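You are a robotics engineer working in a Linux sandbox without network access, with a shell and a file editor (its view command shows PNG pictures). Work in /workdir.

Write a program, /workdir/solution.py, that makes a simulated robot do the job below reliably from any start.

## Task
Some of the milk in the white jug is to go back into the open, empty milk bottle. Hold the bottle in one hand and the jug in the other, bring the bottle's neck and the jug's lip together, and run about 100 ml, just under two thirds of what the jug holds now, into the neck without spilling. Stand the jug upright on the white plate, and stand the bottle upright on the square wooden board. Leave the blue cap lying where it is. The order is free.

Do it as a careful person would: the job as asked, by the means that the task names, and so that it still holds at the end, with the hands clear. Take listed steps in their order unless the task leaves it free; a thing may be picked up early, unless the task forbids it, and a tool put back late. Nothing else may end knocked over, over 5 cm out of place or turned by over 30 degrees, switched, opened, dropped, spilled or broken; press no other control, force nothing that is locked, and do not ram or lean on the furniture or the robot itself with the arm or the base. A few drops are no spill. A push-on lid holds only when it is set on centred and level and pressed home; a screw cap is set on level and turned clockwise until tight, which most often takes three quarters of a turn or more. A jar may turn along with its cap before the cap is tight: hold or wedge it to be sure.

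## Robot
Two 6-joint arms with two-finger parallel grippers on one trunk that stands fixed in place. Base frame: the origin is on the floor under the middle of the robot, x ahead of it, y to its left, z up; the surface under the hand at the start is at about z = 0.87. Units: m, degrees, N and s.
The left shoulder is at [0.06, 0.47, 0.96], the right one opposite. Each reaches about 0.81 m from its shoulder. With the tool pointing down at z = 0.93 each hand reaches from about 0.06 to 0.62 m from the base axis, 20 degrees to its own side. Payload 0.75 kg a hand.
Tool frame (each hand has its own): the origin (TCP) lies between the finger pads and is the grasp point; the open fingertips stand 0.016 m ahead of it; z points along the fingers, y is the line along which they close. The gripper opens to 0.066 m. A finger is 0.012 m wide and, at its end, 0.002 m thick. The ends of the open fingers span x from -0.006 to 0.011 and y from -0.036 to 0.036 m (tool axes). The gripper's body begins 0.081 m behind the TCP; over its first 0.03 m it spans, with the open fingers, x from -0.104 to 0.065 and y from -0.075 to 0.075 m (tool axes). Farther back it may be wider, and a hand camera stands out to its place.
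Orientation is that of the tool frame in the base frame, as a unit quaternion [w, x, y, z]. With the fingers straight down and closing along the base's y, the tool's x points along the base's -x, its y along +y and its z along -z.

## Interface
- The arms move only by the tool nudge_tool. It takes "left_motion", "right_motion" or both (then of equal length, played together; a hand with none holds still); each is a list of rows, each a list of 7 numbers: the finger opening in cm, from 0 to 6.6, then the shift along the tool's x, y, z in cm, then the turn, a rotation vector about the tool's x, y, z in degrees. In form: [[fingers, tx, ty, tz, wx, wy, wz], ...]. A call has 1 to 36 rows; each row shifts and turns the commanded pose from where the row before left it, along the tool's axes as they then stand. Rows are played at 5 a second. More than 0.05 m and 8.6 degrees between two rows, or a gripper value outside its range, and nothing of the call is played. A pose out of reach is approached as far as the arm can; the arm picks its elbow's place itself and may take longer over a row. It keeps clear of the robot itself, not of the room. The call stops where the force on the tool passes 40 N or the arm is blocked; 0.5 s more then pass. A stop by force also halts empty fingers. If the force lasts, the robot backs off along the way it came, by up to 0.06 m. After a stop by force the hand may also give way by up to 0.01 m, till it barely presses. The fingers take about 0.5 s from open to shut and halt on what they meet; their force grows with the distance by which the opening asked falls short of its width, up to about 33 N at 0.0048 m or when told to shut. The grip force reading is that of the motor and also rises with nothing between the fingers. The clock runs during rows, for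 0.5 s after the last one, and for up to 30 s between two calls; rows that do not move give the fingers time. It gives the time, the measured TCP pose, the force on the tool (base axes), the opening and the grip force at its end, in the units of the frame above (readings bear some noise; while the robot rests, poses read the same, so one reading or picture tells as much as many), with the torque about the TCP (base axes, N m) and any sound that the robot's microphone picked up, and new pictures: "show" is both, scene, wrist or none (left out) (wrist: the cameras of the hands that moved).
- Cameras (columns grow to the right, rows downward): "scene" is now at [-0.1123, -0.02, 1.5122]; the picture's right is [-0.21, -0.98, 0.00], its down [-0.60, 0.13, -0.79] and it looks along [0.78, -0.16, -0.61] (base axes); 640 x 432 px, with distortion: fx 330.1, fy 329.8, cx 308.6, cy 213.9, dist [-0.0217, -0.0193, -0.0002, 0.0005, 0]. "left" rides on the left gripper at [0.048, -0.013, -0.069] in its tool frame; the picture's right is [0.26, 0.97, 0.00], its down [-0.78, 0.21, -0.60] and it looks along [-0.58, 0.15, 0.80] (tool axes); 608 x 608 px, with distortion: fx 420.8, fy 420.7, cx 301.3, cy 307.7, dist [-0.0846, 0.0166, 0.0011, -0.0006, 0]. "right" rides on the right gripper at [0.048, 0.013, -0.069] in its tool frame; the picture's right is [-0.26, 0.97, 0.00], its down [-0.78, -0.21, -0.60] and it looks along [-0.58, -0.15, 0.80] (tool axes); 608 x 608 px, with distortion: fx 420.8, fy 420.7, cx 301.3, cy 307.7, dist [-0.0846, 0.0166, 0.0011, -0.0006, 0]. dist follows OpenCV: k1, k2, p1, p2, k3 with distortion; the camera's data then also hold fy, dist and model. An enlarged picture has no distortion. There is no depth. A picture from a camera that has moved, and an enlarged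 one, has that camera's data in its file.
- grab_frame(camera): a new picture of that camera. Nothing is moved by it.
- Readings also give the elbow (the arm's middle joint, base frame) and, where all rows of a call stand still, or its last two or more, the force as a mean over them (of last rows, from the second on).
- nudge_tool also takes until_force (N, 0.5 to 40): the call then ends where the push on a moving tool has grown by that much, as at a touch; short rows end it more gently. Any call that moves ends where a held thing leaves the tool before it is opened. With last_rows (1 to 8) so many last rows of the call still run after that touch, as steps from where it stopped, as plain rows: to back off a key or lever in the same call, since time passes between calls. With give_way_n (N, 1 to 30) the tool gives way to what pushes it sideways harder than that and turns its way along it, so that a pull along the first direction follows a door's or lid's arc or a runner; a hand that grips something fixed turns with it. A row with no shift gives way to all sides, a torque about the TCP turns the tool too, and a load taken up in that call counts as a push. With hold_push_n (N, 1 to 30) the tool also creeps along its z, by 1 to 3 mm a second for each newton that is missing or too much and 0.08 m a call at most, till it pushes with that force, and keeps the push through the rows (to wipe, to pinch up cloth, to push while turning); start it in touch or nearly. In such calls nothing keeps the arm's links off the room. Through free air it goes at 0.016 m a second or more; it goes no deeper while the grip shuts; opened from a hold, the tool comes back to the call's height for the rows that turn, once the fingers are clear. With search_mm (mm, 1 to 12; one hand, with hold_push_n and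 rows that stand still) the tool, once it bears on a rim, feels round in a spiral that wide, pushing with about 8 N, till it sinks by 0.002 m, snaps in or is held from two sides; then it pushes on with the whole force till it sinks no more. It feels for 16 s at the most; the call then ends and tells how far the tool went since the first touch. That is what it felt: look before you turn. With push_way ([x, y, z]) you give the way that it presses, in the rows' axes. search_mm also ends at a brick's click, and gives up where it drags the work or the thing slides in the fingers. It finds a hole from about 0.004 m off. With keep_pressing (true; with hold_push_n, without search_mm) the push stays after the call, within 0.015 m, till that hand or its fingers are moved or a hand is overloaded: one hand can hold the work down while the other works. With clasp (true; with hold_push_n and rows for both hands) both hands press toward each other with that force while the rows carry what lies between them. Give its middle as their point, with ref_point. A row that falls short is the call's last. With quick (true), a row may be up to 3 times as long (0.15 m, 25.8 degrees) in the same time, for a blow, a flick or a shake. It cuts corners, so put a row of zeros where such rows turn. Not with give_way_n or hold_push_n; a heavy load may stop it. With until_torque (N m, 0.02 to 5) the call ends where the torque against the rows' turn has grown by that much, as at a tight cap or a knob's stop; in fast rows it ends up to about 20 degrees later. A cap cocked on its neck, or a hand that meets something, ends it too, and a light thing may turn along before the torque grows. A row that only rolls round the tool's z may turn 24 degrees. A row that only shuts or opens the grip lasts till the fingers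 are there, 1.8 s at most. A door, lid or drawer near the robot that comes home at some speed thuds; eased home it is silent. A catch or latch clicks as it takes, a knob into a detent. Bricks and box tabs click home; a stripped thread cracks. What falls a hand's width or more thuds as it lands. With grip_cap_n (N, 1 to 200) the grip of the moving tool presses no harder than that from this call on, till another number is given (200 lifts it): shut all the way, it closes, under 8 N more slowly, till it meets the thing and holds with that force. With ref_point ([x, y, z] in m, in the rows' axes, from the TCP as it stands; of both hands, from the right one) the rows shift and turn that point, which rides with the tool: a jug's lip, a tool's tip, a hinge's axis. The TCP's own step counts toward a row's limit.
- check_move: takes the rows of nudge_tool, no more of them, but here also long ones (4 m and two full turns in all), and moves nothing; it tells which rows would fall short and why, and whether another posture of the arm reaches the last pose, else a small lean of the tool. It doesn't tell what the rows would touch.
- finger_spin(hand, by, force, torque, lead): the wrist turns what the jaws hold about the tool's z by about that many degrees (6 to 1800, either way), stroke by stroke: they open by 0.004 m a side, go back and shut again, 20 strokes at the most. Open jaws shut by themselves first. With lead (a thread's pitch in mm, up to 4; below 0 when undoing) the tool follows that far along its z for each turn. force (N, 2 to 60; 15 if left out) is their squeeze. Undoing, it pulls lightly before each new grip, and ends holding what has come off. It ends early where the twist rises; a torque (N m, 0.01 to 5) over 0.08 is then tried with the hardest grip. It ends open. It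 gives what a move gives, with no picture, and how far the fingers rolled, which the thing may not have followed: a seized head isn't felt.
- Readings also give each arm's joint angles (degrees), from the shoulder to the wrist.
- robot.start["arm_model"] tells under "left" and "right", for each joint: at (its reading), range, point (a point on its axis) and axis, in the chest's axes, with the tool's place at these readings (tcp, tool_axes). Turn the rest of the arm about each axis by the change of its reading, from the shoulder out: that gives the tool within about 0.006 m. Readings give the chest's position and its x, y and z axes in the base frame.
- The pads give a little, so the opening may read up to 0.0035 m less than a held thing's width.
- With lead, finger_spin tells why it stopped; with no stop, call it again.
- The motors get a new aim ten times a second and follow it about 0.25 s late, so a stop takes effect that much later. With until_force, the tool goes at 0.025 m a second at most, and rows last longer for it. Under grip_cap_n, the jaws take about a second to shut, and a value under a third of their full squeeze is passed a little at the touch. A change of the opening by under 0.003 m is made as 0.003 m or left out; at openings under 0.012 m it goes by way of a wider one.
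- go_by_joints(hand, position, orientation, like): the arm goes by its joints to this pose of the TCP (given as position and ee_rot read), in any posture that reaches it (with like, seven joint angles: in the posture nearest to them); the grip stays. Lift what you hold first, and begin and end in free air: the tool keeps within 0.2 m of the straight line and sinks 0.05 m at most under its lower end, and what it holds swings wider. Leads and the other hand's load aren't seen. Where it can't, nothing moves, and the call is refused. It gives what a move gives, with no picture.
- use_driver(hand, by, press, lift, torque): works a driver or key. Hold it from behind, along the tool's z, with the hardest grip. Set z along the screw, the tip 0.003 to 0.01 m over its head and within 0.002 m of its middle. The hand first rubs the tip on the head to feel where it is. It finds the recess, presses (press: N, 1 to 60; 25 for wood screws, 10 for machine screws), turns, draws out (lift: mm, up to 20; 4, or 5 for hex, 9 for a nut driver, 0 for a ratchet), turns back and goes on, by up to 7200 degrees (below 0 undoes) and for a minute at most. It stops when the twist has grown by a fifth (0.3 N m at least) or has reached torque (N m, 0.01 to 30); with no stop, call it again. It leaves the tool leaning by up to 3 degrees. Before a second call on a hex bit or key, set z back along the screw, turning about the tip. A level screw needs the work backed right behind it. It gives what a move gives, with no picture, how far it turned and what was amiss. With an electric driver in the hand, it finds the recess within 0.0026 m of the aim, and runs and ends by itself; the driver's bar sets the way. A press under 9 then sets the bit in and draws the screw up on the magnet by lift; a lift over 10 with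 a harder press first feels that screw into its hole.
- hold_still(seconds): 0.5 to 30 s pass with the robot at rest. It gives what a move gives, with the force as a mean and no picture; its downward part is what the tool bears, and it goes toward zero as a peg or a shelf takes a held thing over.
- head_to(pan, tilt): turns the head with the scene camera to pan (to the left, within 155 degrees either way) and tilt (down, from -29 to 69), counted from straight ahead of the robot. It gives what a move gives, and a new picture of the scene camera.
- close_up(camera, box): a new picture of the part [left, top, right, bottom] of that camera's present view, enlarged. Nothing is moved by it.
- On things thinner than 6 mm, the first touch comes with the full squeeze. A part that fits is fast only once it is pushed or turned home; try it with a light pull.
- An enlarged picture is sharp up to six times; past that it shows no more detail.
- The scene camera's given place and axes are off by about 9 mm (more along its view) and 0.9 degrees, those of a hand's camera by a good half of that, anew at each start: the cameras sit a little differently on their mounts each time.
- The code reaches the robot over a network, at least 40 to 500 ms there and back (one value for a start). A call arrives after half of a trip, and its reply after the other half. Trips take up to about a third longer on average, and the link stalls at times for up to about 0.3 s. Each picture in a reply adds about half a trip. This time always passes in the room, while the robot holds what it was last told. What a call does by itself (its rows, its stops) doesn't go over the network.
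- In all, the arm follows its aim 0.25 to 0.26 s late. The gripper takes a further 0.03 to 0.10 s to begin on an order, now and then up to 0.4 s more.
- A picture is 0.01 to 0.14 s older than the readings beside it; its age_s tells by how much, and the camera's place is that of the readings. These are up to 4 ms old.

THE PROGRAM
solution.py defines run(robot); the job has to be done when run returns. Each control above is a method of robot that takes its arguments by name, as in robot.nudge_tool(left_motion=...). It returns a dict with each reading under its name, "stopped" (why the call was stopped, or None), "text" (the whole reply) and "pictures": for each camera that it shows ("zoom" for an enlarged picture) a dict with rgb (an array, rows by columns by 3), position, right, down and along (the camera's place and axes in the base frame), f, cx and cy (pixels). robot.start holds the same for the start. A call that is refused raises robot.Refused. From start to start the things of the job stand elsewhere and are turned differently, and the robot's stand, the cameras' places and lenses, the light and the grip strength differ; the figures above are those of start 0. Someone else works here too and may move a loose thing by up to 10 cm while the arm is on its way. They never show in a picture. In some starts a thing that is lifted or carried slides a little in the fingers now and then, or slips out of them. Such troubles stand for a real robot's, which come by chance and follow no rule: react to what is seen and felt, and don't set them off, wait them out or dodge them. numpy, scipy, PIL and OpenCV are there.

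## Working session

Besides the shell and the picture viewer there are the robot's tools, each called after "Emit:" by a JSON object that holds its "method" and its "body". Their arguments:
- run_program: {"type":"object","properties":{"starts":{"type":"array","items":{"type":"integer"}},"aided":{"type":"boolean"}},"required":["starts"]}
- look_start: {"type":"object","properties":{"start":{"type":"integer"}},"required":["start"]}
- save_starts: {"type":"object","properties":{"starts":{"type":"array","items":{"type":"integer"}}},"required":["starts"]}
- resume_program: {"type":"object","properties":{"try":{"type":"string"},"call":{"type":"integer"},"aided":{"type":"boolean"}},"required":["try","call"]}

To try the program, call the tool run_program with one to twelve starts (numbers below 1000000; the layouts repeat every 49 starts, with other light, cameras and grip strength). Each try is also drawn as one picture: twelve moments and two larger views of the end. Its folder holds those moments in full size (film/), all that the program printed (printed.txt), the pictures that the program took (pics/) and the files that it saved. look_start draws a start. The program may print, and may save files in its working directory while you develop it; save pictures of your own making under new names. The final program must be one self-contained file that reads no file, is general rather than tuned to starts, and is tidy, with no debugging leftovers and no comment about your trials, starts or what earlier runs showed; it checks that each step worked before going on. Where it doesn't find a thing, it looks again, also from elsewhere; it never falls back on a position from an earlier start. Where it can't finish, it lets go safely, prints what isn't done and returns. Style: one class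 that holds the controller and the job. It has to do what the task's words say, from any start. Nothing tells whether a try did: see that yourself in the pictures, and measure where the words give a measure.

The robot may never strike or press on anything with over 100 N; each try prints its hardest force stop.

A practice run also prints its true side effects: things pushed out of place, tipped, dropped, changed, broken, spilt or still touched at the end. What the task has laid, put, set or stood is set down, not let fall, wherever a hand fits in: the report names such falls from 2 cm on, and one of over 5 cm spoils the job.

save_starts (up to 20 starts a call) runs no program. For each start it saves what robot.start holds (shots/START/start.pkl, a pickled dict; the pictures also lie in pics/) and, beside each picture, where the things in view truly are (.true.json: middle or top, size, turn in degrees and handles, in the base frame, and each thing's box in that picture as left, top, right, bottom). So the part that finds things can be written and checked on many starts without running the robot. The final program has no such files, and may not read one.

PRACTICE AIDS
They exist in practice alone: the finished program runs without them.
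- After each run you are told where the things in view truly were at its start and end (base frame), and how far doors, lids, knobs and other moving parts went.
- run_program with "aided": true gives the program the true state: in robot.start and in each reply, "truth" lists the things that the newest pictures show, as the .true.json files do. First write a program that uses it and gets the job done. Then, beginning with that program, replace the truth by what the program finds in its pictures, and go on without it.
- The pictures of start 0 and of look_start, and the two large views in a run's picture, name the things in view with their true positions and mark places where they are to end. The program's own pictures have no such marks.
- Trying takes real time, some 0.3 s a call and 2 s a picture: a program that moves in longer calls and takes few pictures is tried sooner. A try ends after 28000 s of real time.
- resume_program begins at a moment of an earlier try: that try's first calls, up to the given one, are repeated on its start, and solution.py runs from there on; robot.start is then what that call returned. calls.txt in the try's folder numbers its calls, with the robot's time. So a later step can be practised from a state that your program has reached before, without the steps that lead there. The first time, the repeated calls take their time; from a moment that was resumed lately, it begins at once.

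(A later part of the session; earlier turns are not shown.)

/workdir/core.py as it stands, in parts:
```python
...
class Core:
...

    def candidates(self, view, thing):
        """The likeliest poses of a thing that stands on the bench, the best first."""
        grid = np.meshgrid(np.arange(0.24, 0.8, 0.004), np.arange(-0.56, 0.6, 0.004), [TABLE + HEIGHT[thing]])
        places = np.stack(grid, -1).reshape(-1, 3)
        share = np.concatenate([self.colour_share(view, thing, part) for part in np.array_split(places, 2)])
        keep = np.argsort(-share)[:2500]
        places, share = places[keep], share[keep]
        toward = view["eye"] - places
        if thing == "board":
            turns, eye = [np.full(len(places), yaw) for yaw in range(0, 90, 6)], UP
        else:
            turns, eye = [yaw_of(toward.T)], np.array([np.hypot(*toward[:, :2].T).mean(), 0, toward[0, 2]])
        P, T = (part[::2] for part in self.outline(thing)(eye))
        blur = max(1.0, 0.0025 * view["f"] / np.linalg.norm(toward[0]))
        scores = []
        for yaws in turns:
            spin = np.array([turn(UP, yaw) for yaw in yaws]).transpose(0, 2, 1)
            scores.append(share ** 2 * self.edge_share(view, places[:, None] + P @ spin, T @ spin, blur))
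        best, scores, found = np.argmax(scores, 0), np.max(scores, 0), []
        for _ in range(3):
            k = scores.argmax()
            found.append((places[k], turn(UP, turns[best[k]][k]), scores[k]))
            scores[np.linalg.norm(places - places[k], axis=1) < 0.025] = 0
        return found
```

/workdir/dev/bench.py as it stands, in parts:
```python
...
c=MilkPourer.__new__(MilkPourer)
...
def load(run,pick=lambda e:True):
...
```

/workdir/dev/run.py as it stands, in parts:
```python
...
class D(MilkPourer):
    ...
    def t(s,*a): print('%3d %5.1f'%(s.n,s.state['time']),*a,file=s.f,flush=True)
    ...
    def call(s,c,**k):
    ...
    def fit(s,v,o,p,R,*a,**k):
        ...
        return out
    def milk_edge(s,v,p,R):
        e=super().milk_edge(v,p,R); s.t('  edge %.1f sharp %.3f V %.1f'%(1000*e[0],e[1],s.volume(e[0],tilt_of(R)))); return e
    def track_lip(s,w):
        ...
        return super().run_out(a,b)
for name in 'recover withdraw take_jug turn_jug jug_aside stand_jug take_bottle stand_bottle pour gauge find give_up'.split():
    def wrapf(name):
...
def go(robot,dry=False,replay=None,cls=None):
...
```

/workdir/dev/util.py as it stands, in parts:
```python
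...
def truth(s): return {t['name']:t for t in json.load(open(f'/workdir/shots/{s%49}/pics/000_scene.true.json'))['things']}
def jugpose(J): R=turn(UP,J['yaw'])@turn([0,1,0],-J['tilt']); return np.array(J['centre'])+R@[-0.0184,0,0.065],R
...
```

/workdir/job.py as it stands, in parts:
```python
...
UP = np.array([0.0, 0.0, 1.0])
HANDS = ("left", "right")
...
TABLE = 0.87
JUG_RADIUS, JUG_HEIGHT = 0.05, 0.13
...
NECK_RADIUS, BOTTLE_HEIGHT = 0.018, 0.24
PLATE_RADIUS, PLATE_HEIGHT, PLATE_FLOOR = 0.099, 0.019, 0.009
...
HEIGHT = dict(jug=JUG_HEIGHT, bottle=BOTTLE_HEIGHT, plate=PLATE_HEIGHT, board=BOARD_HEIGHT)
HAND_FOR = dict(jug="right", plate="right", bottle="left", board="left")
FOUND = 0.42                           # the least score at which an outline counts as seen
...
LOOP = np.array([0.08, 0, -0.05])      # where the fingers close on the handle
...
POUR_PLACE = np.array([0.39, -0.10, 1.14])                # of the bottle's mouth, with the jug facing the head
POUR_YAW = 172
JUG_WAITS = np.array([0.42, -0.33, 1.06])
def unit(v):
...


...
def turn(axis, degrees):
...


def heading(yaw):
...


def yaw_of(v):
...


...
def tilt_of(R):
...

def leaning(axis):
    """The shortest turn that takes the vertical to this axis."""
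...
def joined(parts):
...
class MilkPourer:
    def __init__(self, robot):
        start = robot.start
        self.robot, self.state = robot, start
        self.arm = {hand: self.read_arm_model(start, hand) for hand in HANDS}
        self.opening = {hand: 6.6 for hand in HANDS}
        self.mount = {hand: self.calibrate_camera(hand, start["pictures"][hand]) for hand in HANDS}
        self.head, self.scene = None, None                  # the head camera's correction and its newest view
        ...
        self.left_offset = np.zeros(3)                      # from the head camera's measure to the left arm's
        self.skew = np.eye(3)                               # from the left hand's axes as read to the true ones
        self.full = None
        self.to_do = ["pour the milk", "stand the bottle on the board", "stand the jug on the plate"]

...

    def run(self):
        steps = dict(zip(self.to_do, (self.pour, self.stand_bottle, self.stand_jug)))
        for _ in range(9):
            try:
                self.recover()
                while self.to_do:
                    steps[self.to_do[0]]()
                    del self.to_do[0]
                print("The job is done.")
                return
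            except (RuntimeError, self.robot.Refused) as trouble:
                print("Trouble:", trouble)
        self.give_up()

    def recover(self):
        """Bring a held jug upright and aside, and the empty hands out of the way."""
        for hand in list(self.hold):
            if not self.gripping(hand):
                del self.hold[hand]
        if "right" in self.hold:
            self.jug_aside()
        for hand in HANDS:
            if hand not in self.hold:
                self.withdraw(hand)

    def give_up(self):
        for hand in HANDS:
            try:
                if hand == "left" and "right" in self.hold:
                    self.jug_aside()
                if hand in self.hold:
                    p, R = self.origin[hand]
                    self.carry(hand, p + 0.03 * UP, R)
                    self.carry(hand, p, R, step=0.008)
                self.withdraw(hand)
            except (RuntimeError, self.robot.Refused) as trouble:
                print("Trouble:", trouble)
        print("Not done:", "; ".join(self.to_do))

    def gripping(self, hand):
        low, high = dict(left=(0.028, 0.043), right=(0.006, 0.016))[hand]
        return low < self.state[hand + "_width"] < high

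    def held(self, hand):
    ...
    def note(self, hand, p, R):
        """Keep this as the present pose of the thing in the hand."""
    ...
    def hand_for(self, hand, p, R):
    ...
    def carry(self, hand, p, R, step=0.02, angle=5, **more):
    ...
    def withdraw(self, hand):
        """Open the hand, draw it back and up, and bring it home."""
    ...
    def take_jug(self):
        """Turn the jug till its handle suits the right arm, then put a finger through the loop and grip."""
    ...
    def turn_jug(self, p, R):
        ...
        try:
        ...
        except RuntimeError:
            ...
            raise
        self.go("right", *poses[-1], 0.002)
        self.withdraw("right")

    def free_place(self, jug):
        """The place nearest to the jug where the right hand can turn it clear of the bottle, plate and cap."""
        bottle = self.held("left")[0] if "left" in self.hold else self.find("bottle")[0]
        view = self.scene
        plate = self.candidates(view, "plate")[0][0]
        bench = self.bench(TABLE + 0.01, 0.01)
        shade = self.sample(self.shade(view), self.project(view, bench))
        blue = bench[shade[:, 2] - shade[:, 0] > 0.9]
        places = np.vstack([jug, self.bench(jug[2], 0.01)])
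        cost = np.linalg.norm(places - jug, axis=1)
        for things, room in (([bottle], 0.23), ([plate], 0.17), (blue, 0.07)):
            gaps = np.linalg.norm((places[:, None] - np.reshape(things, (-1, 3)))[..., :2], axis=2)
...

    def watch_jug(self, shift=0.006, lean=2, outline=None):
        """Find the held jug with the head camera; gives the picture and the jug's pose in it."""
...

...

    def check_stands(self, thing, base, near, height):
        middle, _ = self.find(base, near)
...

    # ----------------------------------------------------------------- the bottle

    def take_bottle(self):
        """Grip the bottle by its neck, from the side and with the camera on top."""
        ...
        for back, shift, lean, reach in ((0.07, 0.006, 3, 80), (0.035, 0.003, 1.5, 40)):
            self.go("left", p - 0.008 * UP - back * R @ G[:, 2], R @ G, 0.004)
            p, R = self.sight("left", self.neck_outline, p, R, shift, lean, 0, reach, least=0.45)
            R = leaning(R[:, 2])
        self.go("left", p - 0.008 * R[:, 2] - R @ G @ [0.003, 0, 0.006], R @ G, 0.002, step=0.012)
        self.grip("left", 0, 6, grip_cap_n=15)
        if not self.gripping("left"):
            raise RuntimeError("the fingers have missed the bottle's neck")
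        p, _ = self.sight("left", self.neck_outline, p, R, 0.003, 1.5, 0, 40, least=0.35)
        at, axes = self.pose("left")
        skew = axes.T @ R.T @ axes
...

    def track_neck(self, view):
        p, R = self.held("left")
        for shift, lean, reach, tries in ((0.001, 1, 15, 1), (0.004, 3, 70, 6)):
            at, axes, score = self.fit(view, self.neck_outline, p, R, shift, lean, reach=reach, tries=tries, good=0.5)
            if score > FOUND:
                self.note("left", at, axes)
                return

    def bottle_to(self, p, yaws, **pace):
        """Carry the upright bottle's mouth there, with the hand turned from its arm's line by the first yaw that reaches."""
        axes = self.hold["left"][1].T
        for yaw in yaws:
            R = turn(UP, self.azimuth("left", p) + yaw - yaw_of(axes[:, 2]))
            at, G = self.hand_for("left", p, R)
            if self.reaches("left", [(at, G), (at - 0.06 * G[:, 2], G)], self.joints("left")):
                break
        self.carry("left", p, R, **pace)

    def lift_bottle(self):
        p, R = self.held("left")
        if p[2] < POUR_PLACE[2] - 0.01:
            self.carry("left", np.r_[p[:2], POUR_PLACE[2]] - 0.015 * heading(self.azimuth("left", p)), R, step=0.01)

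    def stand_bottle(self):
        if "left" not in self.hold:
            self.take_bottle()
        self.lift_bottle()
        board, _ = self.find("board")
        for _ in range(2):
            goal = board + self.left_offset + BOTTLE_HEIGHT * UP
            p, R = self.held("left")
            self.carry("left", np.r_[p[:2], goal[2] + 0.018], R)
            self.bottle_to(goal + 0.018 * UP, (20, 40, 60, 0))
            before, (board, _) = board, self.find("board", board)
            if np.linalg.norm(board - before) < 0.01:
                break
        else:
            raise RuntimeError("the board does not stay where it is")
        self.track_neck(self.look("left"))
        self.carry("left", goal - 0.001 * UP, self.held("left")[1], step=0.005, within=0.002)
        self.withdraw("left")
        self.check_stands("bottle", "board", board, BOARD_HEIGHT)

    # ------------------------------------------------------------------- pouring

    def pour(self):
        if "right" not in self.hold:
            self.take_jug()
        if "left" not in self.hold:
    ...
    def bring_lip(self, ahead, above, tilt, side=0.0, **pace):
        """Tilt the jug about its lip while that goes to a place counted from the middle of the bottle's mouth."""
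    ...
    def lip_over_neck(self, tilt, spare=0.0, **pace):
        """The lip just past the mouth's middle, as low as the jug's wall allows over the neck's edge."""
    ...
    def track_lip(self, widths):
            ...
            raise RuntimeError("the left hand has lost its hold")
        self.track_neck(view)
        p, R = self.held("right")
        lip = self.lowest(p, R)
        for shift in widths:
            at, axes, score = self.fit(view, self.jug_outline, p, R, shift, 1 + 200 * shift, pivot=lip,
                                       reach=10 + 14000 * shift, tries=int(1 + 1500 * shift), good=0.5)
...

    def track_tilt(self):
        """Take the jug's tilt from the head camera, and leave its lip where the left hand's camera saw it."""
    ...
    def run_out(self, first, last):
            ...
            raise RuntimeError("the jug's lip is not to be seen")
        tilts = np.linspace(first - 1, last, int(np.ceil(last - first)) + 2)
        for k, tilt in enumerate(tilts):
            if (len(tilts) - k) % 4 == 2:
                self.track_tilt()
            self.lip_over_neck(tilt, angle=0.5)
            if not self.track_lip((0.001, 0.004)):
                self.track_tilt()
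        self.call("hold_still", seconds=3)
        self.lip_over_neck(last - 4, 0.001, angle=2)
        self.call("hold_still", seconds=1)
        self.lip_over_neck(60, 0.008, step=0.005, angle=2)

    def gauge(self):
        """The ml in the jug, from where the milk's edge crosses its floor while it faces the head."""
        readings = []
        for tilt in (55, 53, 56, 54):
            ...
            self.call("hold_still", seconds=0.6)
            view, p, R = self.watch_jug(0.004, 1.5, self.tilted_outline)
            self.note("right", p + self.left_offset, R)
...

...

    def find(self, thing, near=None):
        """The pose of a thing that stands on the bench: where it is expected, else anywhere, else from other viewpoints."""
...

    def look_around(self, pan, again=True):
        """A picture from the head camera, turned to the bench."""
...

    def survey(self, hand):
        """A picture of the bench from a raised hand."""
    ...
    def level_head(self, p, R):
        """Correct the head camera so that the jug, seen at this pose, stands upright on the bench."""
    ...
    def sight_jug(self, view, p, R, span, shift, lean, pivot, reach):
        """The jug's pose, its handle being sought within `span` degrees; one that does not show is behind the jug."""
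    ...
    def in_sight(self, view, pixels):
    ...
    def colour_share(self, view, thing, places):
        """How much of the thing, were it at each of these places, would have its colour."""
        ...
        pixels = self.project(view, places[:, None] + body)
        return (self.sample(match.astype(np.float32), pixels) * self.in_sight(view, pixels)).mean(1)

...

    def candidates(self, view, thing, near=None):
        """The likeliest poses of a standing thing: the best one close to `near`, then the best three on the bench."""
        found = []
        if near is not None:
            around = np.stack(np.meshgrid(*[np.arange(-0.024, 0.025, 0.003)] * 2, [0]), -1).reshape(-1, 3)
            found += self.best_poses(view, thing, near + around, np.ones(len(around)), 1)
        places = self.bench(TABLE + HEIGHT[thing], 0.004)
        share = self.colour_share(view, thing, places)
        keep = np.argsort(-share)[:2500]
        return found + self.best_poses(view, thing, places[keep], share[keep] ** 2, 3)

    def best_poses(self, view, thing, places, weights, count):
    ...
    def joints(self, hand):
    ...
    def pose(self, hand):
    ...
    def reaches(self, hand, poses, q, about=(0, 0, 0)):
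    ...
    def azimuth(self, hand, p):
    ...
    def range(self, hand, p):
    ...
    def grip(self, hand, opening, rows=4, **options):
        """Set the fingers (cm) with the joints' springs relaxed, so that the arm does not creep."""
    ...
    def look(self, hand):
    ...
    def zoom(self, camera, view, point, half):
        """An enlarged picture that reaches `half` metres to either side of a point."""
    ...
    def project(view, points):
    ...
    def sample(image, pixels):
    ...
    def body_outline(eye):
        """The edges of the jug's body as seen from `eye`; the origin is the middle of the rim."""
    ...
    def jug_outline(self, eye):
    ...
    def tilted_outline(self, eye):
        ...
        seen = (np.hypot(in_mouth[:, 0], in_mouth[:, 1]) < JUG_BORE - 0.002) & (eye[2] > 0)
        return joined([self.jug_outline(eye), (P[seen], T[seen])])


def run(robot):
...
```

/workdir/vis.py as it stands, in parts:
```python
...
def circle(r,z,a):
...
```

```bash
cd /workdir; cp job.py dev/job_v1.py; python - <<'E'
import re
s=open('job.py').read()
def rep(a,b,cnt=1):
    global s
    assert s.count(a)>=1,a
    s=s.replace(a,b,cnt)
def between(a,b,new):
    global s
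    i=s.index(a); j=s.index(b,i); s=s[:i]+new+s[j:]
rep("""        self.skew = np.eye(3)                               # from the left hand's axes as read to the true ones
""","""        self.seen = {}                                      # where each thing last stood, by the head camera's measure
""")
between("    def run(self):","    def gripping(",'''    def run(self):
        steps, troubles = dict(zip(self.to_do, (self.pour, self.stand_bottle, self.stand_jug))), []
        while len(troubles) < 9:
            try:
                if troubles:
                    self.recover(afresh=troubles[-1] in troubles[:-1])
                for thing in HEIGHT:
                    if thing not in self.seen:
                        self.find(thing)
                while self.to_do:
                    steps[self.to_do[0]]()
                    del self.to_do[0]
                print("The job is done.")
                return
            except (RuntimeError, self.robot.Refused) as trouble:
                print("Trouble:", trouble)
                troubles.append(str(trouble))
        self.give_up()

    def recover(self, afresh):
        """Bring a held jug upright, put the bottle back (afresh, the jug too), and take the empty hands away."""
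        self.jug_aside()
        self.put_back("left")
        if afresh or not self.holding("right"):
            self.put_back("right")

    def give_up(self):
        for step in (self.jug_aside, lambda: self.put_back("left"), lambda: self.put_back("right")):
            try:
                step()
            except (RuntimeError, self.robot.Refused) as trouble:
                print("Trouble:", trouble)
        print("Not done:", "; ".join(self.to_do))

    def put_back(self, hand):
        if self.holding(hand):
            (p, R), (at, _) = self.origin[hand], self.held(hand)
            if np.linalg.norm(p - at) > 0.015:
                self.carry(hand, np.r_[p[:2], max(at[2], p[2] + 0.025)], R)
            self.carry(hand, p - 0.002 * UP, R, step=0.006, within=0.003)
        self.withdraw(hand)

    def holding(self, hand):
        return hand in self.hold and self.gripping(hand)

''')
rep("""        bottle = self.held("left")[0] if "left" in self.hold else self.find("bottle")[0]
        view = self.scene
        plate = self.candidates(view, "plate")[0][0]
        bench = self.bench(TABLE + 0.01, 0.01)
        shade = self.sample(self.shade(view), self.project(view, bench))
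""","""        bench = self.bench(TABLE + 0.01, 0.01)
        shade = self.sample(self.shade(self.scene), self.project(self.scene, bench))
""")
rep("(([bottle], 0.23), ([plate], 0.17), (blue, 0.07))","""((self.seen["bottle"], 0.23), (self.seen["plate"], 0.17), (blue, 0.07))""")
rep("""        self.go("right", *poses[-1], 0.002)
        self.withdraw("right")
""","""        self.go("right", *poses[-1], 0.002)
        self.seen["jug"] = self.seen["jug"] + shift
        self.withdraw("right")
""")
between("    def watch_jug(","    def check_stands(",'''    def watch_jug(self, shift, lean):
        """Find the held jug with the head camera; gives the picture and the jug's pose in it."""
        p, R = self.held("right")
        p = p - self.left_offset
        view = self.zoom("scene", self.scene, p - (0.02 + 0.04 * R[2, 2]) * R[:, 2], 0.12 + 0.03 * R[2, 2])
        outline = self.tilted_outline if 48 < tilt_of(R) < 60 else self.body_outline
        for wider in (1, 3):
            at, axes, score = self.fit(view, outline, p, R, wider * shift, wider * lean, 0, p + R @ LOOP,
                                       50 * wider ** 0.7, 4 * wider, 0.52)
            if score > FOUND:
                return view, at, R @ leaning(R.T @ axes[:, 2])
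        raise RuntimeError("the held jug is not to be seen")

    def track_jug(self, shift, lean):
        _, p, R = self.watch_jug(shift, lean)
        self.note("right", p + self.left_offset, R)

    def jug_aside(self):
        """Bring a held jug upright to where it waits, to the right of the bottle."""
        if not self.holding("right"):
            return
        p, R = self.held("right")
        waiting = JUG_WAITS, turn(UP, POUR_YAW + 170)
        if tilt_of(R) > 25:
            self.bring_lip(-0.02, 0.035, min(tilt_of(R), 52), step=0.006, angle=2)
            self.bring_lip(-0.06, 0.06, 28, side=0.08, step=0.015, angle=3)
            self.carry("right", JUG_WAITS + [0.06, 0.03, 0.08], waiting[1], angle=3)
        elif p[2] < JUG_WAITS[2] - 0.01:
            self.carry("right", np.r_[p[:2], JUG_WAITS[2]], R, step=0.012)
        self.carry("right", *waiting, step=0.015)

    def stand_jug(self):
        if "right" not in self.hold:
            self.find("plate")
            self.take_jug()
            self.jug_aside()
        self.track_jug(0.012, 3)
        for _ in range(3):
            plate = self.seen["plate"]
            goal = plate + self.left_offset + (PLATE_FLOOR - PLATE_HEIGHT + JUG_HEIGHT) * UP
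            for yaw in (-55, -65, -75, -85, -95):
                R = turn(UP, self.azimuth("right", goal) + yaw)
                poses = [self.hand_for("right", goal + way, R) for way in (0.04 * UP, 0.012 * unit(goal))]
                if self.reaches("right", poses, self.joints("right")):
                    break
            self.carry("right", goal + 0.035 * UP, R)
            self.track_jug(0.008, 2)
            if np.linalg.norm((self.find("plate")[0] - plate)[:2]) < 0.012:
                break
        else:
            raise RuntimeError("the plate does not stay where it is")
        self.carry("right", goal + 0.015 * UP, R, step=0.01, within=0.003)
        self.track_jug(0.003, 1)
        self.carry("right", goal - 0.002 * UP, R, step=0.005, within=0.002)
        self.seen["jug"] = goal - self.left_offset
        self.withdraw("right")
        self.check_stands("jug", "plate")

''')
between("    def check_stands(","    # ----------------------------------------------------------------- the bottle",'''    def check_stands(self, thing, base):
        off = np.linalg.norm((self.find(thing)[0] - self.find(base)[0])[:2])
        print("The %s stands %.0f mm from the middle of the %s." % (thing, 1000 * off, base))
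        if off > 0.035:
            raise RuntimeError("the %s does not stand on the %s" % (thing, base))

''')
rep("""self.go("left", p - 0.008 * UP - back * R @ G[:, 2], R @ G, 0.004)""","""self.go("left", p - 0.006 * UP - back * R @ G[:, 2], R @ G, 0.004)""")
rep("""self.go("left", p - 0.008 * R[:, 2] - R @ G @ [0.003, 0, 0.006], R @ G, 0.002, step=0.012)""","""self.go("left", p - 0.006 * R[:, 2] - R @ G @ [0.003, 0, 0.006], R @ G, 0.0015, step=0.012)""")
between("    def track_neck(","    def bottle_to(",'''    def track_neck(self, view):
        """Find the held bottle's mouth, which may have slid down in the fingers; tells whether it was seen."""
        if not self.gripping("left"):
            raise RuntimeError("the left hand has lost its hold")
        p, R = self.held("left")
        for drop, shift, lean, tries in ((0, 0.001, 1, 1), (0.003, 0.002, 2, 3), (0.008, 0.002, 2, 3), (0.013, 0.002, 2, 3)):
            at, axes, score = self.fit(view, self.neck_outline, p - drop * UP, R, shift, lean, 0, None, 16000 * shift, tries, 0.52)
            if score > 0.5:
                self.note("left", at, R @ leaning(R.T @ axes[:, 2]))
                if at[2] < self.pose("left")[0][2] - 0.001:
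                    raise RuntimeError("the bottle has slid down in the fingers")
                return True
        return False

    def check_neck(self):
        if not self.track_neck(self.look("left")):
            raise RuntimeError("the held bottle's neck is not to be seen")

''')
between("    def lift_bottle(","    # ------------------------------------------------------------------- pouring",'''    def lift_bottle(self):
        """Begin slowly, so that fingers which lie on the neck's flare can close up on the neck."""
        p, R = self.held("left")
        self.carry("left", p + 0.009 * UP, R, step=0.0008)
        self.check_neck()
        self.carry("left", p + 0.028 * UP - 0.015 * heading(self.azimuth("left", p)), R, step=0.008)

    def stand_bottle(self):
        if "left" not in self.hold:
            self.find("board")
            self.take_bottle()
            self.lift_bottle()
        for _ in range(3):
            board = self.seen["board"]
            goal = board + self.left_offset + BOTTLE_HEIGHT * UP
            p, R = self.held("left")
            self.carry("left", np.r_[p[:2], goal[2] + 0.02], R)
            self.bottle_to(goal + 0.02 * UP, (20, 40, 60, 0))
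            if np.linalg.norm((self.find("board")[0] - board)[:2]) < 0.012:
                break
        else:
            raise RuntimeError("the board does not stay where it is")
        self.origin["left"] = goal, leaning(self.held("left")[1][:, 2]).T @ self.held("left")[1]
        self.seen["bottle"] = goal - self.left_offset
        self.track_neck(self.look("left"))
        self.carry("left", goal - 0.002 * UP, self.origin["left"][1], step=0.005, within=0.002)
        self.withdraw("left")
        self.check_stands("bottle", "board")

''')
rep("""        if "left" not in self.hold:
            self.take_bottle()
        self.jug_aside()
        self.lift_bottle()
        self.bottle_to(POUR_PLACE, (20, 10), within=0.004)
        self.grip("left", 0, 1)
        self.track_neck(self.look("left"))
""","""        self.take_bottle()
        self.jug_aside()
        self.track_jug(0.012, 3)
        self.lift_bottle()
        self.bottle_to(POUR_PLACE, (20, 10), within=0.004)
        self.grip("left", 0, 1)
        self.check_neck()
""")
rep("""        if not self.gripping("left"):
            raise RuntimeError("the left hand has lost its hold")
        self.track_neck(view)
""","""        self.track_neck(view)
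""")
rep("""self.fit(view, self.jug_outline, p, R, shift, 1 + 200 * shift, pivot=lip,""","""self.fit(view, self.body_outline, p, R, shift, 1 + 200 * shift, pivot=lip,""")
between("        tilts = np.linspace(first - 1, last","    def gauge(",'''        tilts = np.linspace(first - 1, last, int(np.ceil(last - first)) + 2)
        try:
            for k, tilt in enumerate(tilts):
                if (len(tilts) - k) % 4 == 2:
                    self.track_tilt()
                self.lip_over_neck(tilt, angle=0.5)
                if not self.track_lip((0.001, 0.004)):
                    self.track_tilt()
            self.call("hold_still", seconds=3)
        finally:
            self.lip_over_neck(tilt_of(self.held("right")[1]) - 4, 0.001, angle=2)
            self.call("hold_still", seconds=1)
            self.lip_over_neck(60, 0.008, step=0.005, angle=2)

''')
rep("self.watch_jug(0.004, 1.5, self.tilted_outline)","self.watch_jug(0.004, 1.5)")
rep("return joined([self.jug_outline(eye), (P[seen], T[seen])])","return joined([self.body_outline(eye), (P[seen], T[seen])])")
between("    def find(self","    def look_around(",'''    def find(self, thing):
        """The pose of a standing thing: where it was last seen, else anywhere on the bench, else from other viewpoints."""
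        hand = HAND_FOR[thing]
        low, half, least = dict(jug=(0.06, 0.14, FOUND), bottle=(0.01, 0.1, 0.5), plate=(0, 0.15, FOUND), board=(0.01, 0.17, 0.33))[thing]
        for camera, pan in (("scene", 0), ("scene", 14), ("scene", -14), (hand, 0)):
            view = self.look_around(pan)
            if camera != "scene" and hand in self.hold:
                break
            view = self.covered(view, thing) if camera == "scene" else self.survey(hand)
            rough = self.head is None or camera != "scene"
            for p, R in self.candidates(view, thing):
                close = self.zoom(camera, view, p - low * UP, half)
                close = self.covered(close, thing) if camera == "scene" else close
                p, R, score = self.fit(close, self.outline(thing), p, R, 0.02 if rough else 0.005, 1 if rough or thing == "jug" else 0.5,
                                       4 * (thing == "board"), reach=40, tries=3, good=0.55)
                if score < least or self.colour_share(view, thing, p[None])[0] < 0.4:
                    continue
                if thing == "jug":
                    R = R @ turn(UP, yaw_of(R.T @ (p - view["eye"])))
                    p, R = self.sight_jug(close, p, R, 180, 0.003, 0.5, p, 10)
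                    if self.head is None and camera == "scene":
                        p, R = self.level_head(p, R)
                self.look_around(0, again=False)
                self.seen[thing] = p
                return p, turn(UP, yaw_of(R[:, 0]))
        raise RuntimeError("the %s is not to be seen" % thing)

    def covered(self, view, thing):
        """A head picture with the arms masked, and for the sake of a flat thing the jug and the bottle too."""
        rods = []
        for hand, tall in zip(HANDS, ("bottle", "jug")):
            p, R = self.pose(hand)
            body, wrist = p - 0.11 * R[:, 2], p - 0.2 * R[:, 2]
            rods += [(self.state[hand + "_elbow"], wrist, 0.045), (wrist, body, 0.06), (body, p, 0.025)]
            if thing in ("plate", "board") and tall in self.seen:
                top = self.held(hand)[0] - self.left_offset if hand in self.hold else self.seen[tall]
                rods.append((top - 0.02 * UP, top - (HEIGHT[tall] - 0.025) * UP, 0.058))
        hidden = np.zeros(view["log"].shape[:2], np.uint8)
        for a, b, radius in rods:
            for point in np.linspace(a, b, 14):
                depth = (point - view["eye"]) @ view["axes"][:, 2]
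                if depth > 0.15:
                    cv2.circle(hidden, tuple(map(int, self.project(view, point))), int(radius * view["f"] / depth), 1, -1)
        return dict(view, hidden=hidden)

''')
rep("""        return (self.sample(match.astype(np.float32), pixels) * self.in_sight(view, pixels)).mean(1)""",
"""        seen = self.in_sight(view, pixels)
        return (self.sample(match.astype(np.float32), pixels) * seen).sum(1) / (0.7 * seen.sum(1) + 0.3 * len(body))""")
rep("""    def candidates(self, view, thing, near=None):
        \"\"\"The likeliest poses of a standing thing: the best one close to `near`, then the best three on the bench.\"\"\"
        found = []
        if near is not None:
            around = np.stack(np.meshgrid(*[np.arange(-0.024, 0.025, 0.003)] * 2, [0]), -1).reshape(-1, 3)
            found += self.best_poses(view, thing, near + around, np.ones(len(around)), 1)
""","""    def candidates(self, view, thing):
        \"\"\"The likeliest poses of a standing thing: the best one near its last place, then the best three on the bench.\"\"\"
        if thing in self.seen:
            around = np.stack(np.meshgrid(*[np.arange(-0.024, 0.025, 0.003)] * 2, [0]), -1).reshape(-1, 3)
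            yield from self.best_poses(view, thing, self.seen[thing] + around, np.ones(len(around)), 1)
""")
rep("        return found + self.best_poses(view, thing, places[keep], share[keep] ** 2, 3)","        yield from self.best_poses(view, thing, places[keep], share[keep] ** 2, 3)")
open('job.py','w').write(s)
r=open('dev/run.py').read()
r=r.replace("'recover withdraw","'put_back lift_bottle withdraw")
r=r.replace("    def milk_edge(","""    def colour_share(s,v,t,P):
        o=super().colour_share(v,t,P)
        if len(P)==1: s.t('  colour',t,o)
        return o
    def milk_edge(""")
open('dev/run.py','w').write(r)
E
cat > dev/t1.py <<'E'
from bench import *
for e in load('023_start0',lambda e:e['k'] in (18,20,25,28)):
    for drop, shift, lean, tries in ((0, 0.001, 1, 1), (0.003, 0.002, 2, 3), (0.008, 0.002, 2, 3), (0.013, 0.002, 2, 3)):
        at,axes,sc=c.fit(e['v'],c.neck_outline,e['p']-drop*UP,e['R'],shift,lean,0,None,16000*shift,tries,0.52); print(e['k'],drop,round(sc,2),np.round(1000*(at-e['p']),1),round(tilt_of(axes),1))
from util import truth,jugpose
import pickle,json
W=JUG_WAITS[:2]; out=[]
for s in range(49):
    T=truth(s); j=jugpose(T['plastic water jug'])[0][:2]; b=np.array(T['milk bottle']['centre'][:2]); pl=np.array(T['side plate']['centre'][:2])
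    seg=lambda a,c_,x:np.linalg.norm(np.linspace(a,c_,50)-x,axis=1).min()
    out.append((round(seg(j,W,b),3),s))
print(sorted(out)[:6]); print([(k,t['centre'],t.get('size')) for k,t in truth(0).items()])
m=pickle.load(open('/workdir/shots/0/start.pkl','rb'))['arm_model']['left']; print(np.round(m['point'],3),m['tcp'])
E
cd dev; python t1.py
```

```text
18 0 0.74 [1.2 1.  1.2] 3.0
18 0.003 0.72 [1.2 1.  1.1] 3.0
18 0.008 0.16 [-2.3  0.8 -9. ] 2.7
18 0.013 0.19 [ -0.3   0.1 -15.9] 5.0
20 0 0.24 [ 0.6 -0.5  1. ] 0.6
20 0.003 0.41 [ 1.1  1.3 -7.1] 4.5
20 0.008 0.63 [  3.8  -4.1 -13.1] 0.3
20 0.013 0.64 [  3.9  -4.1 -13.2] 0.2
25 0 0.24 [-0.1 -0.2  0.5] 1.1
25 0.003 0.31 [-0.2  3.2 -2.9] 3.6
25 0.008 0.64 [  3.8  -4.1 -13.1] 0.4
25 0.013 0.64 [  3.9  -4.2 -13.2] 0.4
28 0 0.23 [0.9 0.  0.3] 0.6
28 0.003 0.29 [-0.3  2.  -2.9] 4.3
28 0.008 0.65 [  3.9  -4.1 -13.1] 0.4
28 0.013 0.66 [  3.9  -4.2 -13.2] 0.4
[(np.float64(0.157), 17), (np.float64(0.174), 5), (np.float64(0.182), 29), (np.float64(0.184), 22), (np.float64(0.184), 37), (np.float64(0.185), 28)]
[('milk bottle', [0.485, -0.002, 0.991], [0.118, 0.092, 0.243]), ('plastic water jug', [0.352, -0.271, 0.935], [0.137, 0.098, 0.13]), ('side plate', [0.58, -0.233, 0.88], [0.2, 0.197, 0.02]), ('veneered panel', [0.473, 0.248, 0.879], [0.16, 0.16, 0.018]), ('dish cloth', [0.382, -0.468, 0.871], None), ('sandwich press switch', [0.529, 0.49, 0.898], None), ('packet of digestives', [0.569, -0.48, 0.903], [0.215, 0.064, 0.067]), ('sandwich press plate', [0.643, 0.6, 0.963], None)]
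[[ 0.06   0.47  -0.048]
 [ 0.06   0.47   0.   ]
 [ 0.06   0.47   0.   ]
 [ 0.018  0.47   0.303]
 [ 0.207  0.47   0.366]
 [ 0.302  0.47   0.397]
 [ 0.301  0.47   0.292]] [0.3005, 0.4697, 0.1975]
```

```bash
cd /workdir; cat > solution.py <<'E'
import sys; sys.path.insert(0,'/workdir/dev')
from run import go
def run(robot): go(robot,dry=True)
E
python -c "import sys; sys.path.insert(0,'dev'); import run"
```

```text
(no output)
```

Emit:
{"method": "run_program", "body": {"starts": [0,9,47,21,5,17], "aided": true}}

```text
start 0: the program ran to its end; ended at 141 s after 126 calls; force stops 0; side effects: none; picture: runs/025_start0/film.png
truly, at the start (base frame, m): milk bottle middle [0.485, -0.002, 0.991], turned 132.0 degrees; plastic water jug middle [0.352, -0.271, 0.935], turned 56.0 degrees; side plate middle [0.58, -0.233, 0.88], turned 93.0 degrees; veneered panel middle [0.473, 0.248, 0.879], turned -70.0 degrees; dish cloth middle [0.382, -0.468, 0.871], its own corners [[0.476, -0.567, 0.871], [0.482, -0.379, 0.871], [0.294, -0.372, 0.871], [0.288, -0.56, 0.871]], 100% lying open; sandwich press switch middle [0.529, 0.49, 0.898], turned to -7.0 degrees (shut -7.0, open 7.0); packet of digestives middle [0.569, -0.48, 0.903], turned -100.0 degrees; sandwich press plate middle [0.643, 0.6, 0.963], turned to -0.0 degrees (shut 0.0, open 100.0)
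truly, at the end (base frame, m): milk bottle middle [0.479, 0.246, 1.009], turned 157.0 degrees; plastic water jug middle [0.589, -0.239, 0.941], turned -28.0 degrees; side plate middle [0.58, -0.233, 0.88], turned 93.0 degrees; veneered panel middle [0.473, 0.248, 0.879], turned -70.0 degrees; dish cloth middle [0.382, -0.468, 0.871], its own corners [[0.476, -0.567, 0.871], [0.482, -0.379, 0.871], [0.294, -0.372, 0.871], [0.288, -0.56, 0.871]], 100% lying open; sandwich press switch middle [0.529, 0.49, 0.898], turned to -7.0 degrees (shut -7.0, open 7.0); packet of digestives middle [0.569, -0.48, 0.903], turned -100.0 degrees; sandwich press plate middle [0.643, 0.6, 0.963], turned to -0.0 degrees (shut 0.0, open 100.0)
truly, parts that move: sandwich press switch turns from -7 (shut) to 7 (open) degrees: -7 at the start, -7 to -7 on the way, -7 at the end; sandwich press plate turns from 0 (shut) to 100 (open) degrees: -0 at the start, -0 to -0 on the way, -0 at the end; radio volume knob turns from 0 (shut) to 270 (open) degrees: 0 at the start, 0 to 0 on the way, 0 at the end; radio tuning knob turns from 0 (shut) to 270 (open) degrees: 0 at the start, 0 to 0 on the way, 0 at the end; kitchen scale tare button slides from 0 (shut) to 2 (open) mm: -0 at the start, -0 to -0 on the way, -0 at the end
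full 172
Poured 99 of 272 ml.
The bottle stands 4 mm from the middle of the board.
The jug stands 1 mm from the middle of the plate.
The job is done.

start 9: the program ran to its end; ended at 462 s after 264 calls; force stops 0; side effects: none; picture: runs/025_start9/film.png
truly, at the start (base frame, m): milk bottle middle [0.517, -0.153, 0.991], turned -164.0 degrees; plastic water jug middle [0.398, -0.332, 0.935], turned 116.0 degrees; side plate middle [0.731, -0.298, 0.88], turned -3.0 degrees; veneered panel middle [0.43, 0.116, 0.879], turned 91.0 degrees; dish cloth middle [0.432, -0.568, 0.871], its own corners [[0.526, -0.667, 0.871], [0.532, -0.479, 0.871], [0.344, -0.472, 0.871], [0.338, -0.66, 0.871]], 100% lying open; sandwich press switch middle [0.579, 0.39, 0.898], turned to -7.0 degrees (shut -7.0, open 7.0); packet of digestives middle [0.619, -0.58, 0.903], turned -100.0 degrees; sandwich press plate middle [0.693, 0.5, 0.963], turned to -0.0 degrees (shut 0.0, open 100.0)
truly, at the end (base frame, m): milk bottle middle [0.517, -0.153, 0.991], turned -164.0 degrees; plastic water jug middle [0.414, -0.297, 0.935], turned -13.0 degrees; side plate middle [0.731, -0.298, 0.88], turned -3.0 degrees; veneered panel middle [0.43, 0.116, 0.879], turned 91.0 degrees; dish cloth middle [0.432, -0.568, 0.871], its own corners [[0.526, -0.667, 0.871], [0.532, -0.479, 0.871], [0.344, -0.472, 0.871], [0.338, -0.66, 0.871]], 100% lying open; sandwich press switch middle [0.579, 0.39, 0.898], turned to -7.0 degrees (shut -7.0, open 7.0); packet of digestives middle [0.619, -0.58, 0.903], turned -100.0 degrees; sandwich press plate middle [0.693, 0.5, 0.963], turned to -0.0 degrees (shut 0.0, open 100.0)
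truly, parts that move: sandwich press switch turns from -7 (shut) to 7 (open) degrees: -7 at the start, -7 to -7 on the way, -7 at the end; sandwich press plate turns from 0 (shut) to 100 (open) degrees: -0 at the start, -0 to -0 on the way, -0 at the end; radio volume knob turns from 0 (shut) to 270 (open) degrees: 0 at the start, 0 to 0 on the way, 0 at the end; radio tuning knob turns from 0 (shut) to 270 (open) degrees: 0 at the start, 0 to 0 on the way, 0 at the end; kitchen scale tare button slides from 0 (shut) to 2 (open) mm: -0 at the start, -0 to -0 on the way, -0 at the end
Trouble: the left hand's camera does not see what it expects
Trouble: the left hand's camera does not see what it expects
Trouble: the left hand's camera does not see what it expects
Trouble: the left hand's camera does not see what it expects
Trouble: the left hand's camera does not see what it expects
Trouble: the left hand's camera does not see what it expects
Trouble: the left hand's camera does not see what it expects
Trouble: the left hand's camera does not see what it expects
Trouble: the left hand's camera does not see what it expects
Not done: pour the milk; stand the bottle on the board; stand the jug on the plate

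start 47: the program ran to its end; ended at 187 s after 99 calls; force stops 0; side effects: none; picture: runs/025_start47/film.png
truly, at the start (base frame, m): milk bottle middle [0.505, 0.181, 0.991], turned -152.0 degrees; plastic water jug middle [0.429, 0.004, 0.935], turned 119.0 degrees; side plate middle [0.62, -0.023, 0.88], turned 90.0 degrees; veneered panel middle [0.406, 0.382, 0.879], turned -121.0 degrees; dish cloth middle [0.382, -0.518, 0.871], its own corners [[0.476, -0.617, 0.871], [0.482, -0.429, 0.871], [0.294, -0.422, 0.871], [0.288, -0.61, 0.871]], 100% lying open; sandwich press switch middle [0.529, 0.44, 0.898], turned to -7.0 degrees (shut -7.0, open 7.0); packet of digestives middle [0.569, -0.53, 0.903], turned -100.0 degrees; sandwich press plate middle [0.643, 0.55, 0.963], turned to -0.0 degrees (shut 0.0, open 100.0); sandwich press middle [0.666, 0.55, 0.904], turned -90.0 degrees
truly, at the end (base frame, m): milk bottle middle [0.505, 0.181, 0.991], turned -152.0 degrees; plastic water jug middle [0.379, -0.138, 0.935], turned -12.0 degrees; side plate middle [0.62, -0.023, 0.88], turned 90.0 degrees; veneered panel middle [0.406, 0.382, 0.879], turned -121.0 degrees; dish cloth middle [0.382, -0.518, 0.871], its own corners [[0.476, -0.617, 0.871], [0.482, -0.429, 0.871], [0.294, -0.422, 0.871], [0.288, -0.61, 0.871]], 100% lying open; sandwich press switch middle [0.529, 0.44, 0.898], turned to -7.0 degrees (shut -7.0, open 7.0); packet of digestives middle [0.569, -0.53, 0.903], turned -100.0 degrees; sandwich press plate middle [0.643, 0.55, 0.963], turned to -0.0 degrees (shut 0.0, open 100.0); sandwich press middle [0.666, 0.55, 0.904], turned -90.0 degrees
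truly, parts that move: sandwich press switch turns from -7 (shut) to 7 (open) degrees: -7 at the start, -7 to -7 on the way, -7 at the end; sandwich press plate turns from 0 (shut) to 100 (open) degrees: -0 at the start, -0 to -0 on the way, -0 at the end; kitchen scale tare button slides from 0 (shut) to 2 (open) mm: -0 at the start, -0 to -0 on the way, -0 at the end
Trouble: the jug is not where it is expected
Trouble: the jug is not where it is expected
Trouble: the jug is not where it is expected
Trouble: the jug is not where it is expected
Trouble: the jug is not where it is expected
Trouble: the jug is not where it is expected
Trouble: the jug is not where it is expected
Trouble: the jug is not where it is expected
Trouble: the jug is not where it is expected
Not done: pour the milk; stand the bottle on the board; stand the jug on the plate

start 21: the program ran to its end; ended at 176 s after 96 calls; force stops 0; side effects: none; picture: runs/025_start21/film.png
truly, at the start (base frame, m): milk bottle middle [0.332, 0.139, 0.991], turned -18.0 degrees; plastic water jug middle [0.409, -0.121, 0.935], turned 85.0 degrees; side plate middle [0.604, -0.093, 0.88], turned 82.0 degrees; veneered panel middle [0.386, 0.409, 0.879], turned 0.0 degrees; dish cloth middle [0.382, -0.518, 0.871], its own corners [[0.476, -0.617, 0.871], [0.482, -0.429, 0.871], [0.294, -0.422, 0.871], [0.288, -0.61, 0.871]], 100% lying open; sandwich press switch middle [0.529, 0.44, 0.898], turned to -7.0 degrees (shut -7.0, open 7.0); packet of digestives middle [0.569, -0.53, 0.903], turned -100.0 degrees; sandwich press plate middle [0.643, 0.55, 0.963], turned to -0.0 degrees (shut 0.0, open 100.0); sandwich press middle [0.666, 0.55, 0.904], turned -90.0 degrees
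truly, at the end (base frame, m): milk bottle middle [0.332, 0.139, 0.991], turned -18.0 degrees; plastic water jug middle [0.42, -0.139, 0.935], turned -24.0 degrees; side plate middle [0.604, -0.093, 0.88], turned 82.0 degrees; veneered panel middle [0.386, 0.409, 0.879], turned 0.0 degrees; dish cloth middle [0.382, -0.518, 0.871], its own corners [[0.476, -0.617, 0.871], [0.482, -0.429, 0.871], [0.294, -0.422, 0.871], [0.288, -0.61, 0.871]], 100% lying open; sandwich press switch middle [0.529, 0.44, 0.898], turned to -7.0 degrees (shut -7.0, open 7.0); packet of digestives middle [0.569, -0.53, 0.903], turned -100.0 degrees; sandwich press plate middle [0.643, 0.55, 0.963], turned to -0.0 degrees (shut 0.0, open 100.0)
truly, parts that move: sandwich press switch turns from -7 (shut) to 7 (open) degrees: -7 at the start, -7 to -7 on the way, -7 at the end; sandwich press plate turns from 0 (shut) to 100 (open) degrees: -0 at the start, -0 to -0 on the way, -0 at the end; kitchen scale tare button slides from 0 (shut) to 2 (open) mm: -0 at the start, -0 to -0 on the way, -0 at the end
Trouble: the jug is not where it is expected
Trouble: the jug is not where it is expected
Trouble: the jug is not where it is expected
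Trouble: the jug is not where it is expected
Trouble: the jug is not where it is expected
Trouble: the jug is not where it is expected
Trouble: the jug is not where it is expected
Trouble: the jug is not where it is expected
Trouble: the jug is not where it is expected
Not done: pour the milk; stand the bottle on the board; stand the jug on the plate

start 5: the program ran to its end; ended at 533 s after 247 calls; force stops 0; side effects: none; picture: runs/025_start5/film.png
truly, at the start (base frame, m): milk bottle middle [0.424, 0.018, 0.991], turned -18.0 degrees; plastic water jug middle [0.483, -0.161, 0.935], turned -107.0 degrees; side plate middle [0.67, -0.205, 0.88], turned 90.0 degrees; veneered panel middle [0.394, 0.215, 0.879], turned -107.0 degrees; dish cloth middle [0.432, -0.618, 0.871], its own corners [[0.526, -0.717, 0.871], [0.532, -0.529, 0.871], [0.344, -0.522, 0.871], [0.338, -0.71, 0.871]], 100% lying open; sandwich press switch middle [0.579, 0.34, 0.898], turned to -7.0 degrees (shut -7.0, open 7.0); packet of digestives middle [0.619, -0.63, 0.903], turned -100.0 degrees; sandwich press plate middle [0.693, 0.45, 0.963], turned to -0.0 degrees (shut 0.0, open 100.0)
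truly, at the end (base frame, m): milk bottle middle [0.424, 0.018, 0.991], turned -18.0 degrees; plastic water jug middle [0.475, -0.185, 0.935], turned -37.0 degrees; side plate middle [0.67, -0.205, 0.88], turned 90.0 degrees; veneered panel middle [0.394, 0.215, 0.879], turned -107.0 degrees; dish cloth middle [0.432, -0.618, 0.871], its own corners [[0.526, -0.717, 0.871], [0.532, -0.529, 0.871], [0.344, -0.522, 0.871], [0.338, -0.71, 0.871]], 100% lying open; packet of digestives middle [0.619, -0.63, 0.903], turned -100.0 degrees; sandwich press plate middle [0.693, 0.45, 0.963], turned to -0.0 degrees (shut 0.0, open 100.0)
truly, parts that move: sandwich press switch turns from -7 (shut) to 7 (open) degrees: -7 at the start, -7 to -7 on the way, -7 at the end; sandwich press plate turns from 0 (shut) to 100 (open) degrees: -0 at the start, -0 to -0 on the way, -0 at the end; kitchen scale tare button slides from 0 (shut) to 2 (open) mm: -0 at the start, -0 to -0 on the way, -0 at the end; radio volume knob turns from 0 (shut) to 270 (open) degrees: 0 at the start, 0 to 0 on the way, 0 at the end
Trouble: the left hand's camera does not see what it expects
Trouble: the left hand's camera does not see what it expects
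Trouble: the left hand's camera does not see what it expects
Trouble: the left hand's camera does not see what it expects
Trouble: the left hand's camera does not see what it expects
Trouble: the left hand's camera does not see what it expects
Trouble: the left hand's camera does not see what it expects
Trouble: the left hand's camera does not see what it expects
Trouble: the left hand's camera does not see what it expects
Not done: pour the milk; stand the bottle on the board; stand the jug on the plate

start 17: the program ran to its end; ended at 156 s after 120 calls; force stops 0; side effects: none; picture: runs/025_start17/film.png
truly, at the start (base frame, m): milk bottle middle [0.439, 0.004, 0.991], turned -95.0 degrees; plastic water jug middle [0.43, -0.171, 0.935], turned -98.0 degrees; side plate middle [0.608, -0.135, 0.88], turned 90.0 degrees; veneered panel middle [0.419, 0.211, 0.879], turned 98.0 degrees; dish cloth middle [0.382, -0.668, 0.871], its own corners [[0.476, -0.767, 0.871], [0.482, -0.579, 0.871], [0.294, -0.572, 0.871], [0.288, -0.76, 0.871]], 100% lying open; sandwich press switch middle [0.529, 0.29, 0.898], turned to -7.0 degrees (shut -7.0, open 7.0); sandwich press plate middle [0.643, 0.4, 0.963], turned to -0.0 degrees (shut 0.0, open 100.0); lid middle [0.32, -0.17, 0.877], turned 90.0 degrees; packet of digestives middle [0.569, -0.68, 0.903], turned -100.0 degrees; sandwich press middle [0.666, 0.4, 0.904], turned -90.0 degrees
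truly, at the end (base frame, m): milk bottle middle [0.427, 0.212, 1.009], turned -80.0 degrees; plastic water jug middle [0.606, -0.172, 0.941], turned -62.0 degrees; side plate middle [0.608, -0.135, 0.88], turned 90.0 degrees; veneered panel middle [0.419, 0.211, 0.879], turned 98.0 degrees; dish cloth middle [0.382, -0.668, 0.871], its own corners [[0.476, -0.767, 0.871], [0.482, -0.579, 0.871], [0.294, -0.572, 0.871], [0.288, -0.76, 0.871]], 100% lying open; sandwich press plate middle [0.643, 0.4, 0.963], turned to -0.0 degrees (shut 0.0, open 100.0); lid middle [0.32, -0.17, 0.877], turned 90.0 degrees; packet of digestives middle [0.569, -0.68, 0.903], turned -100.0 degrees; sandwich press middle [0.666, 0.4, 0.904], turned -90.0 degrees
truly, parts that move: sandwich press switch turns from -7 (shut) to 7 (open) degrees: -7 at the start, -7 to -7 on the way, -7 at the end; sandwich press plate turns from 0 (shut) to 100 (open) degrees: -0 at the start, -0 to -0 on the way, -0 at the end; kitchen scale tare button slides from 0 (shut) to 2 (open) mm: -0 at the start, -0 to -0 on the way, -0 at the end; radio volume knob turns from 0 (shut) to 270 (open) degrees: 0 at the start, 0 to 0 on the way, 0 at the end
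full 172
Poured 100 of 272 ml.
The bottle stands 5 mm from the middle of the board.
The jug stands 22 mm from the middle of the plate.
The job is done.
```

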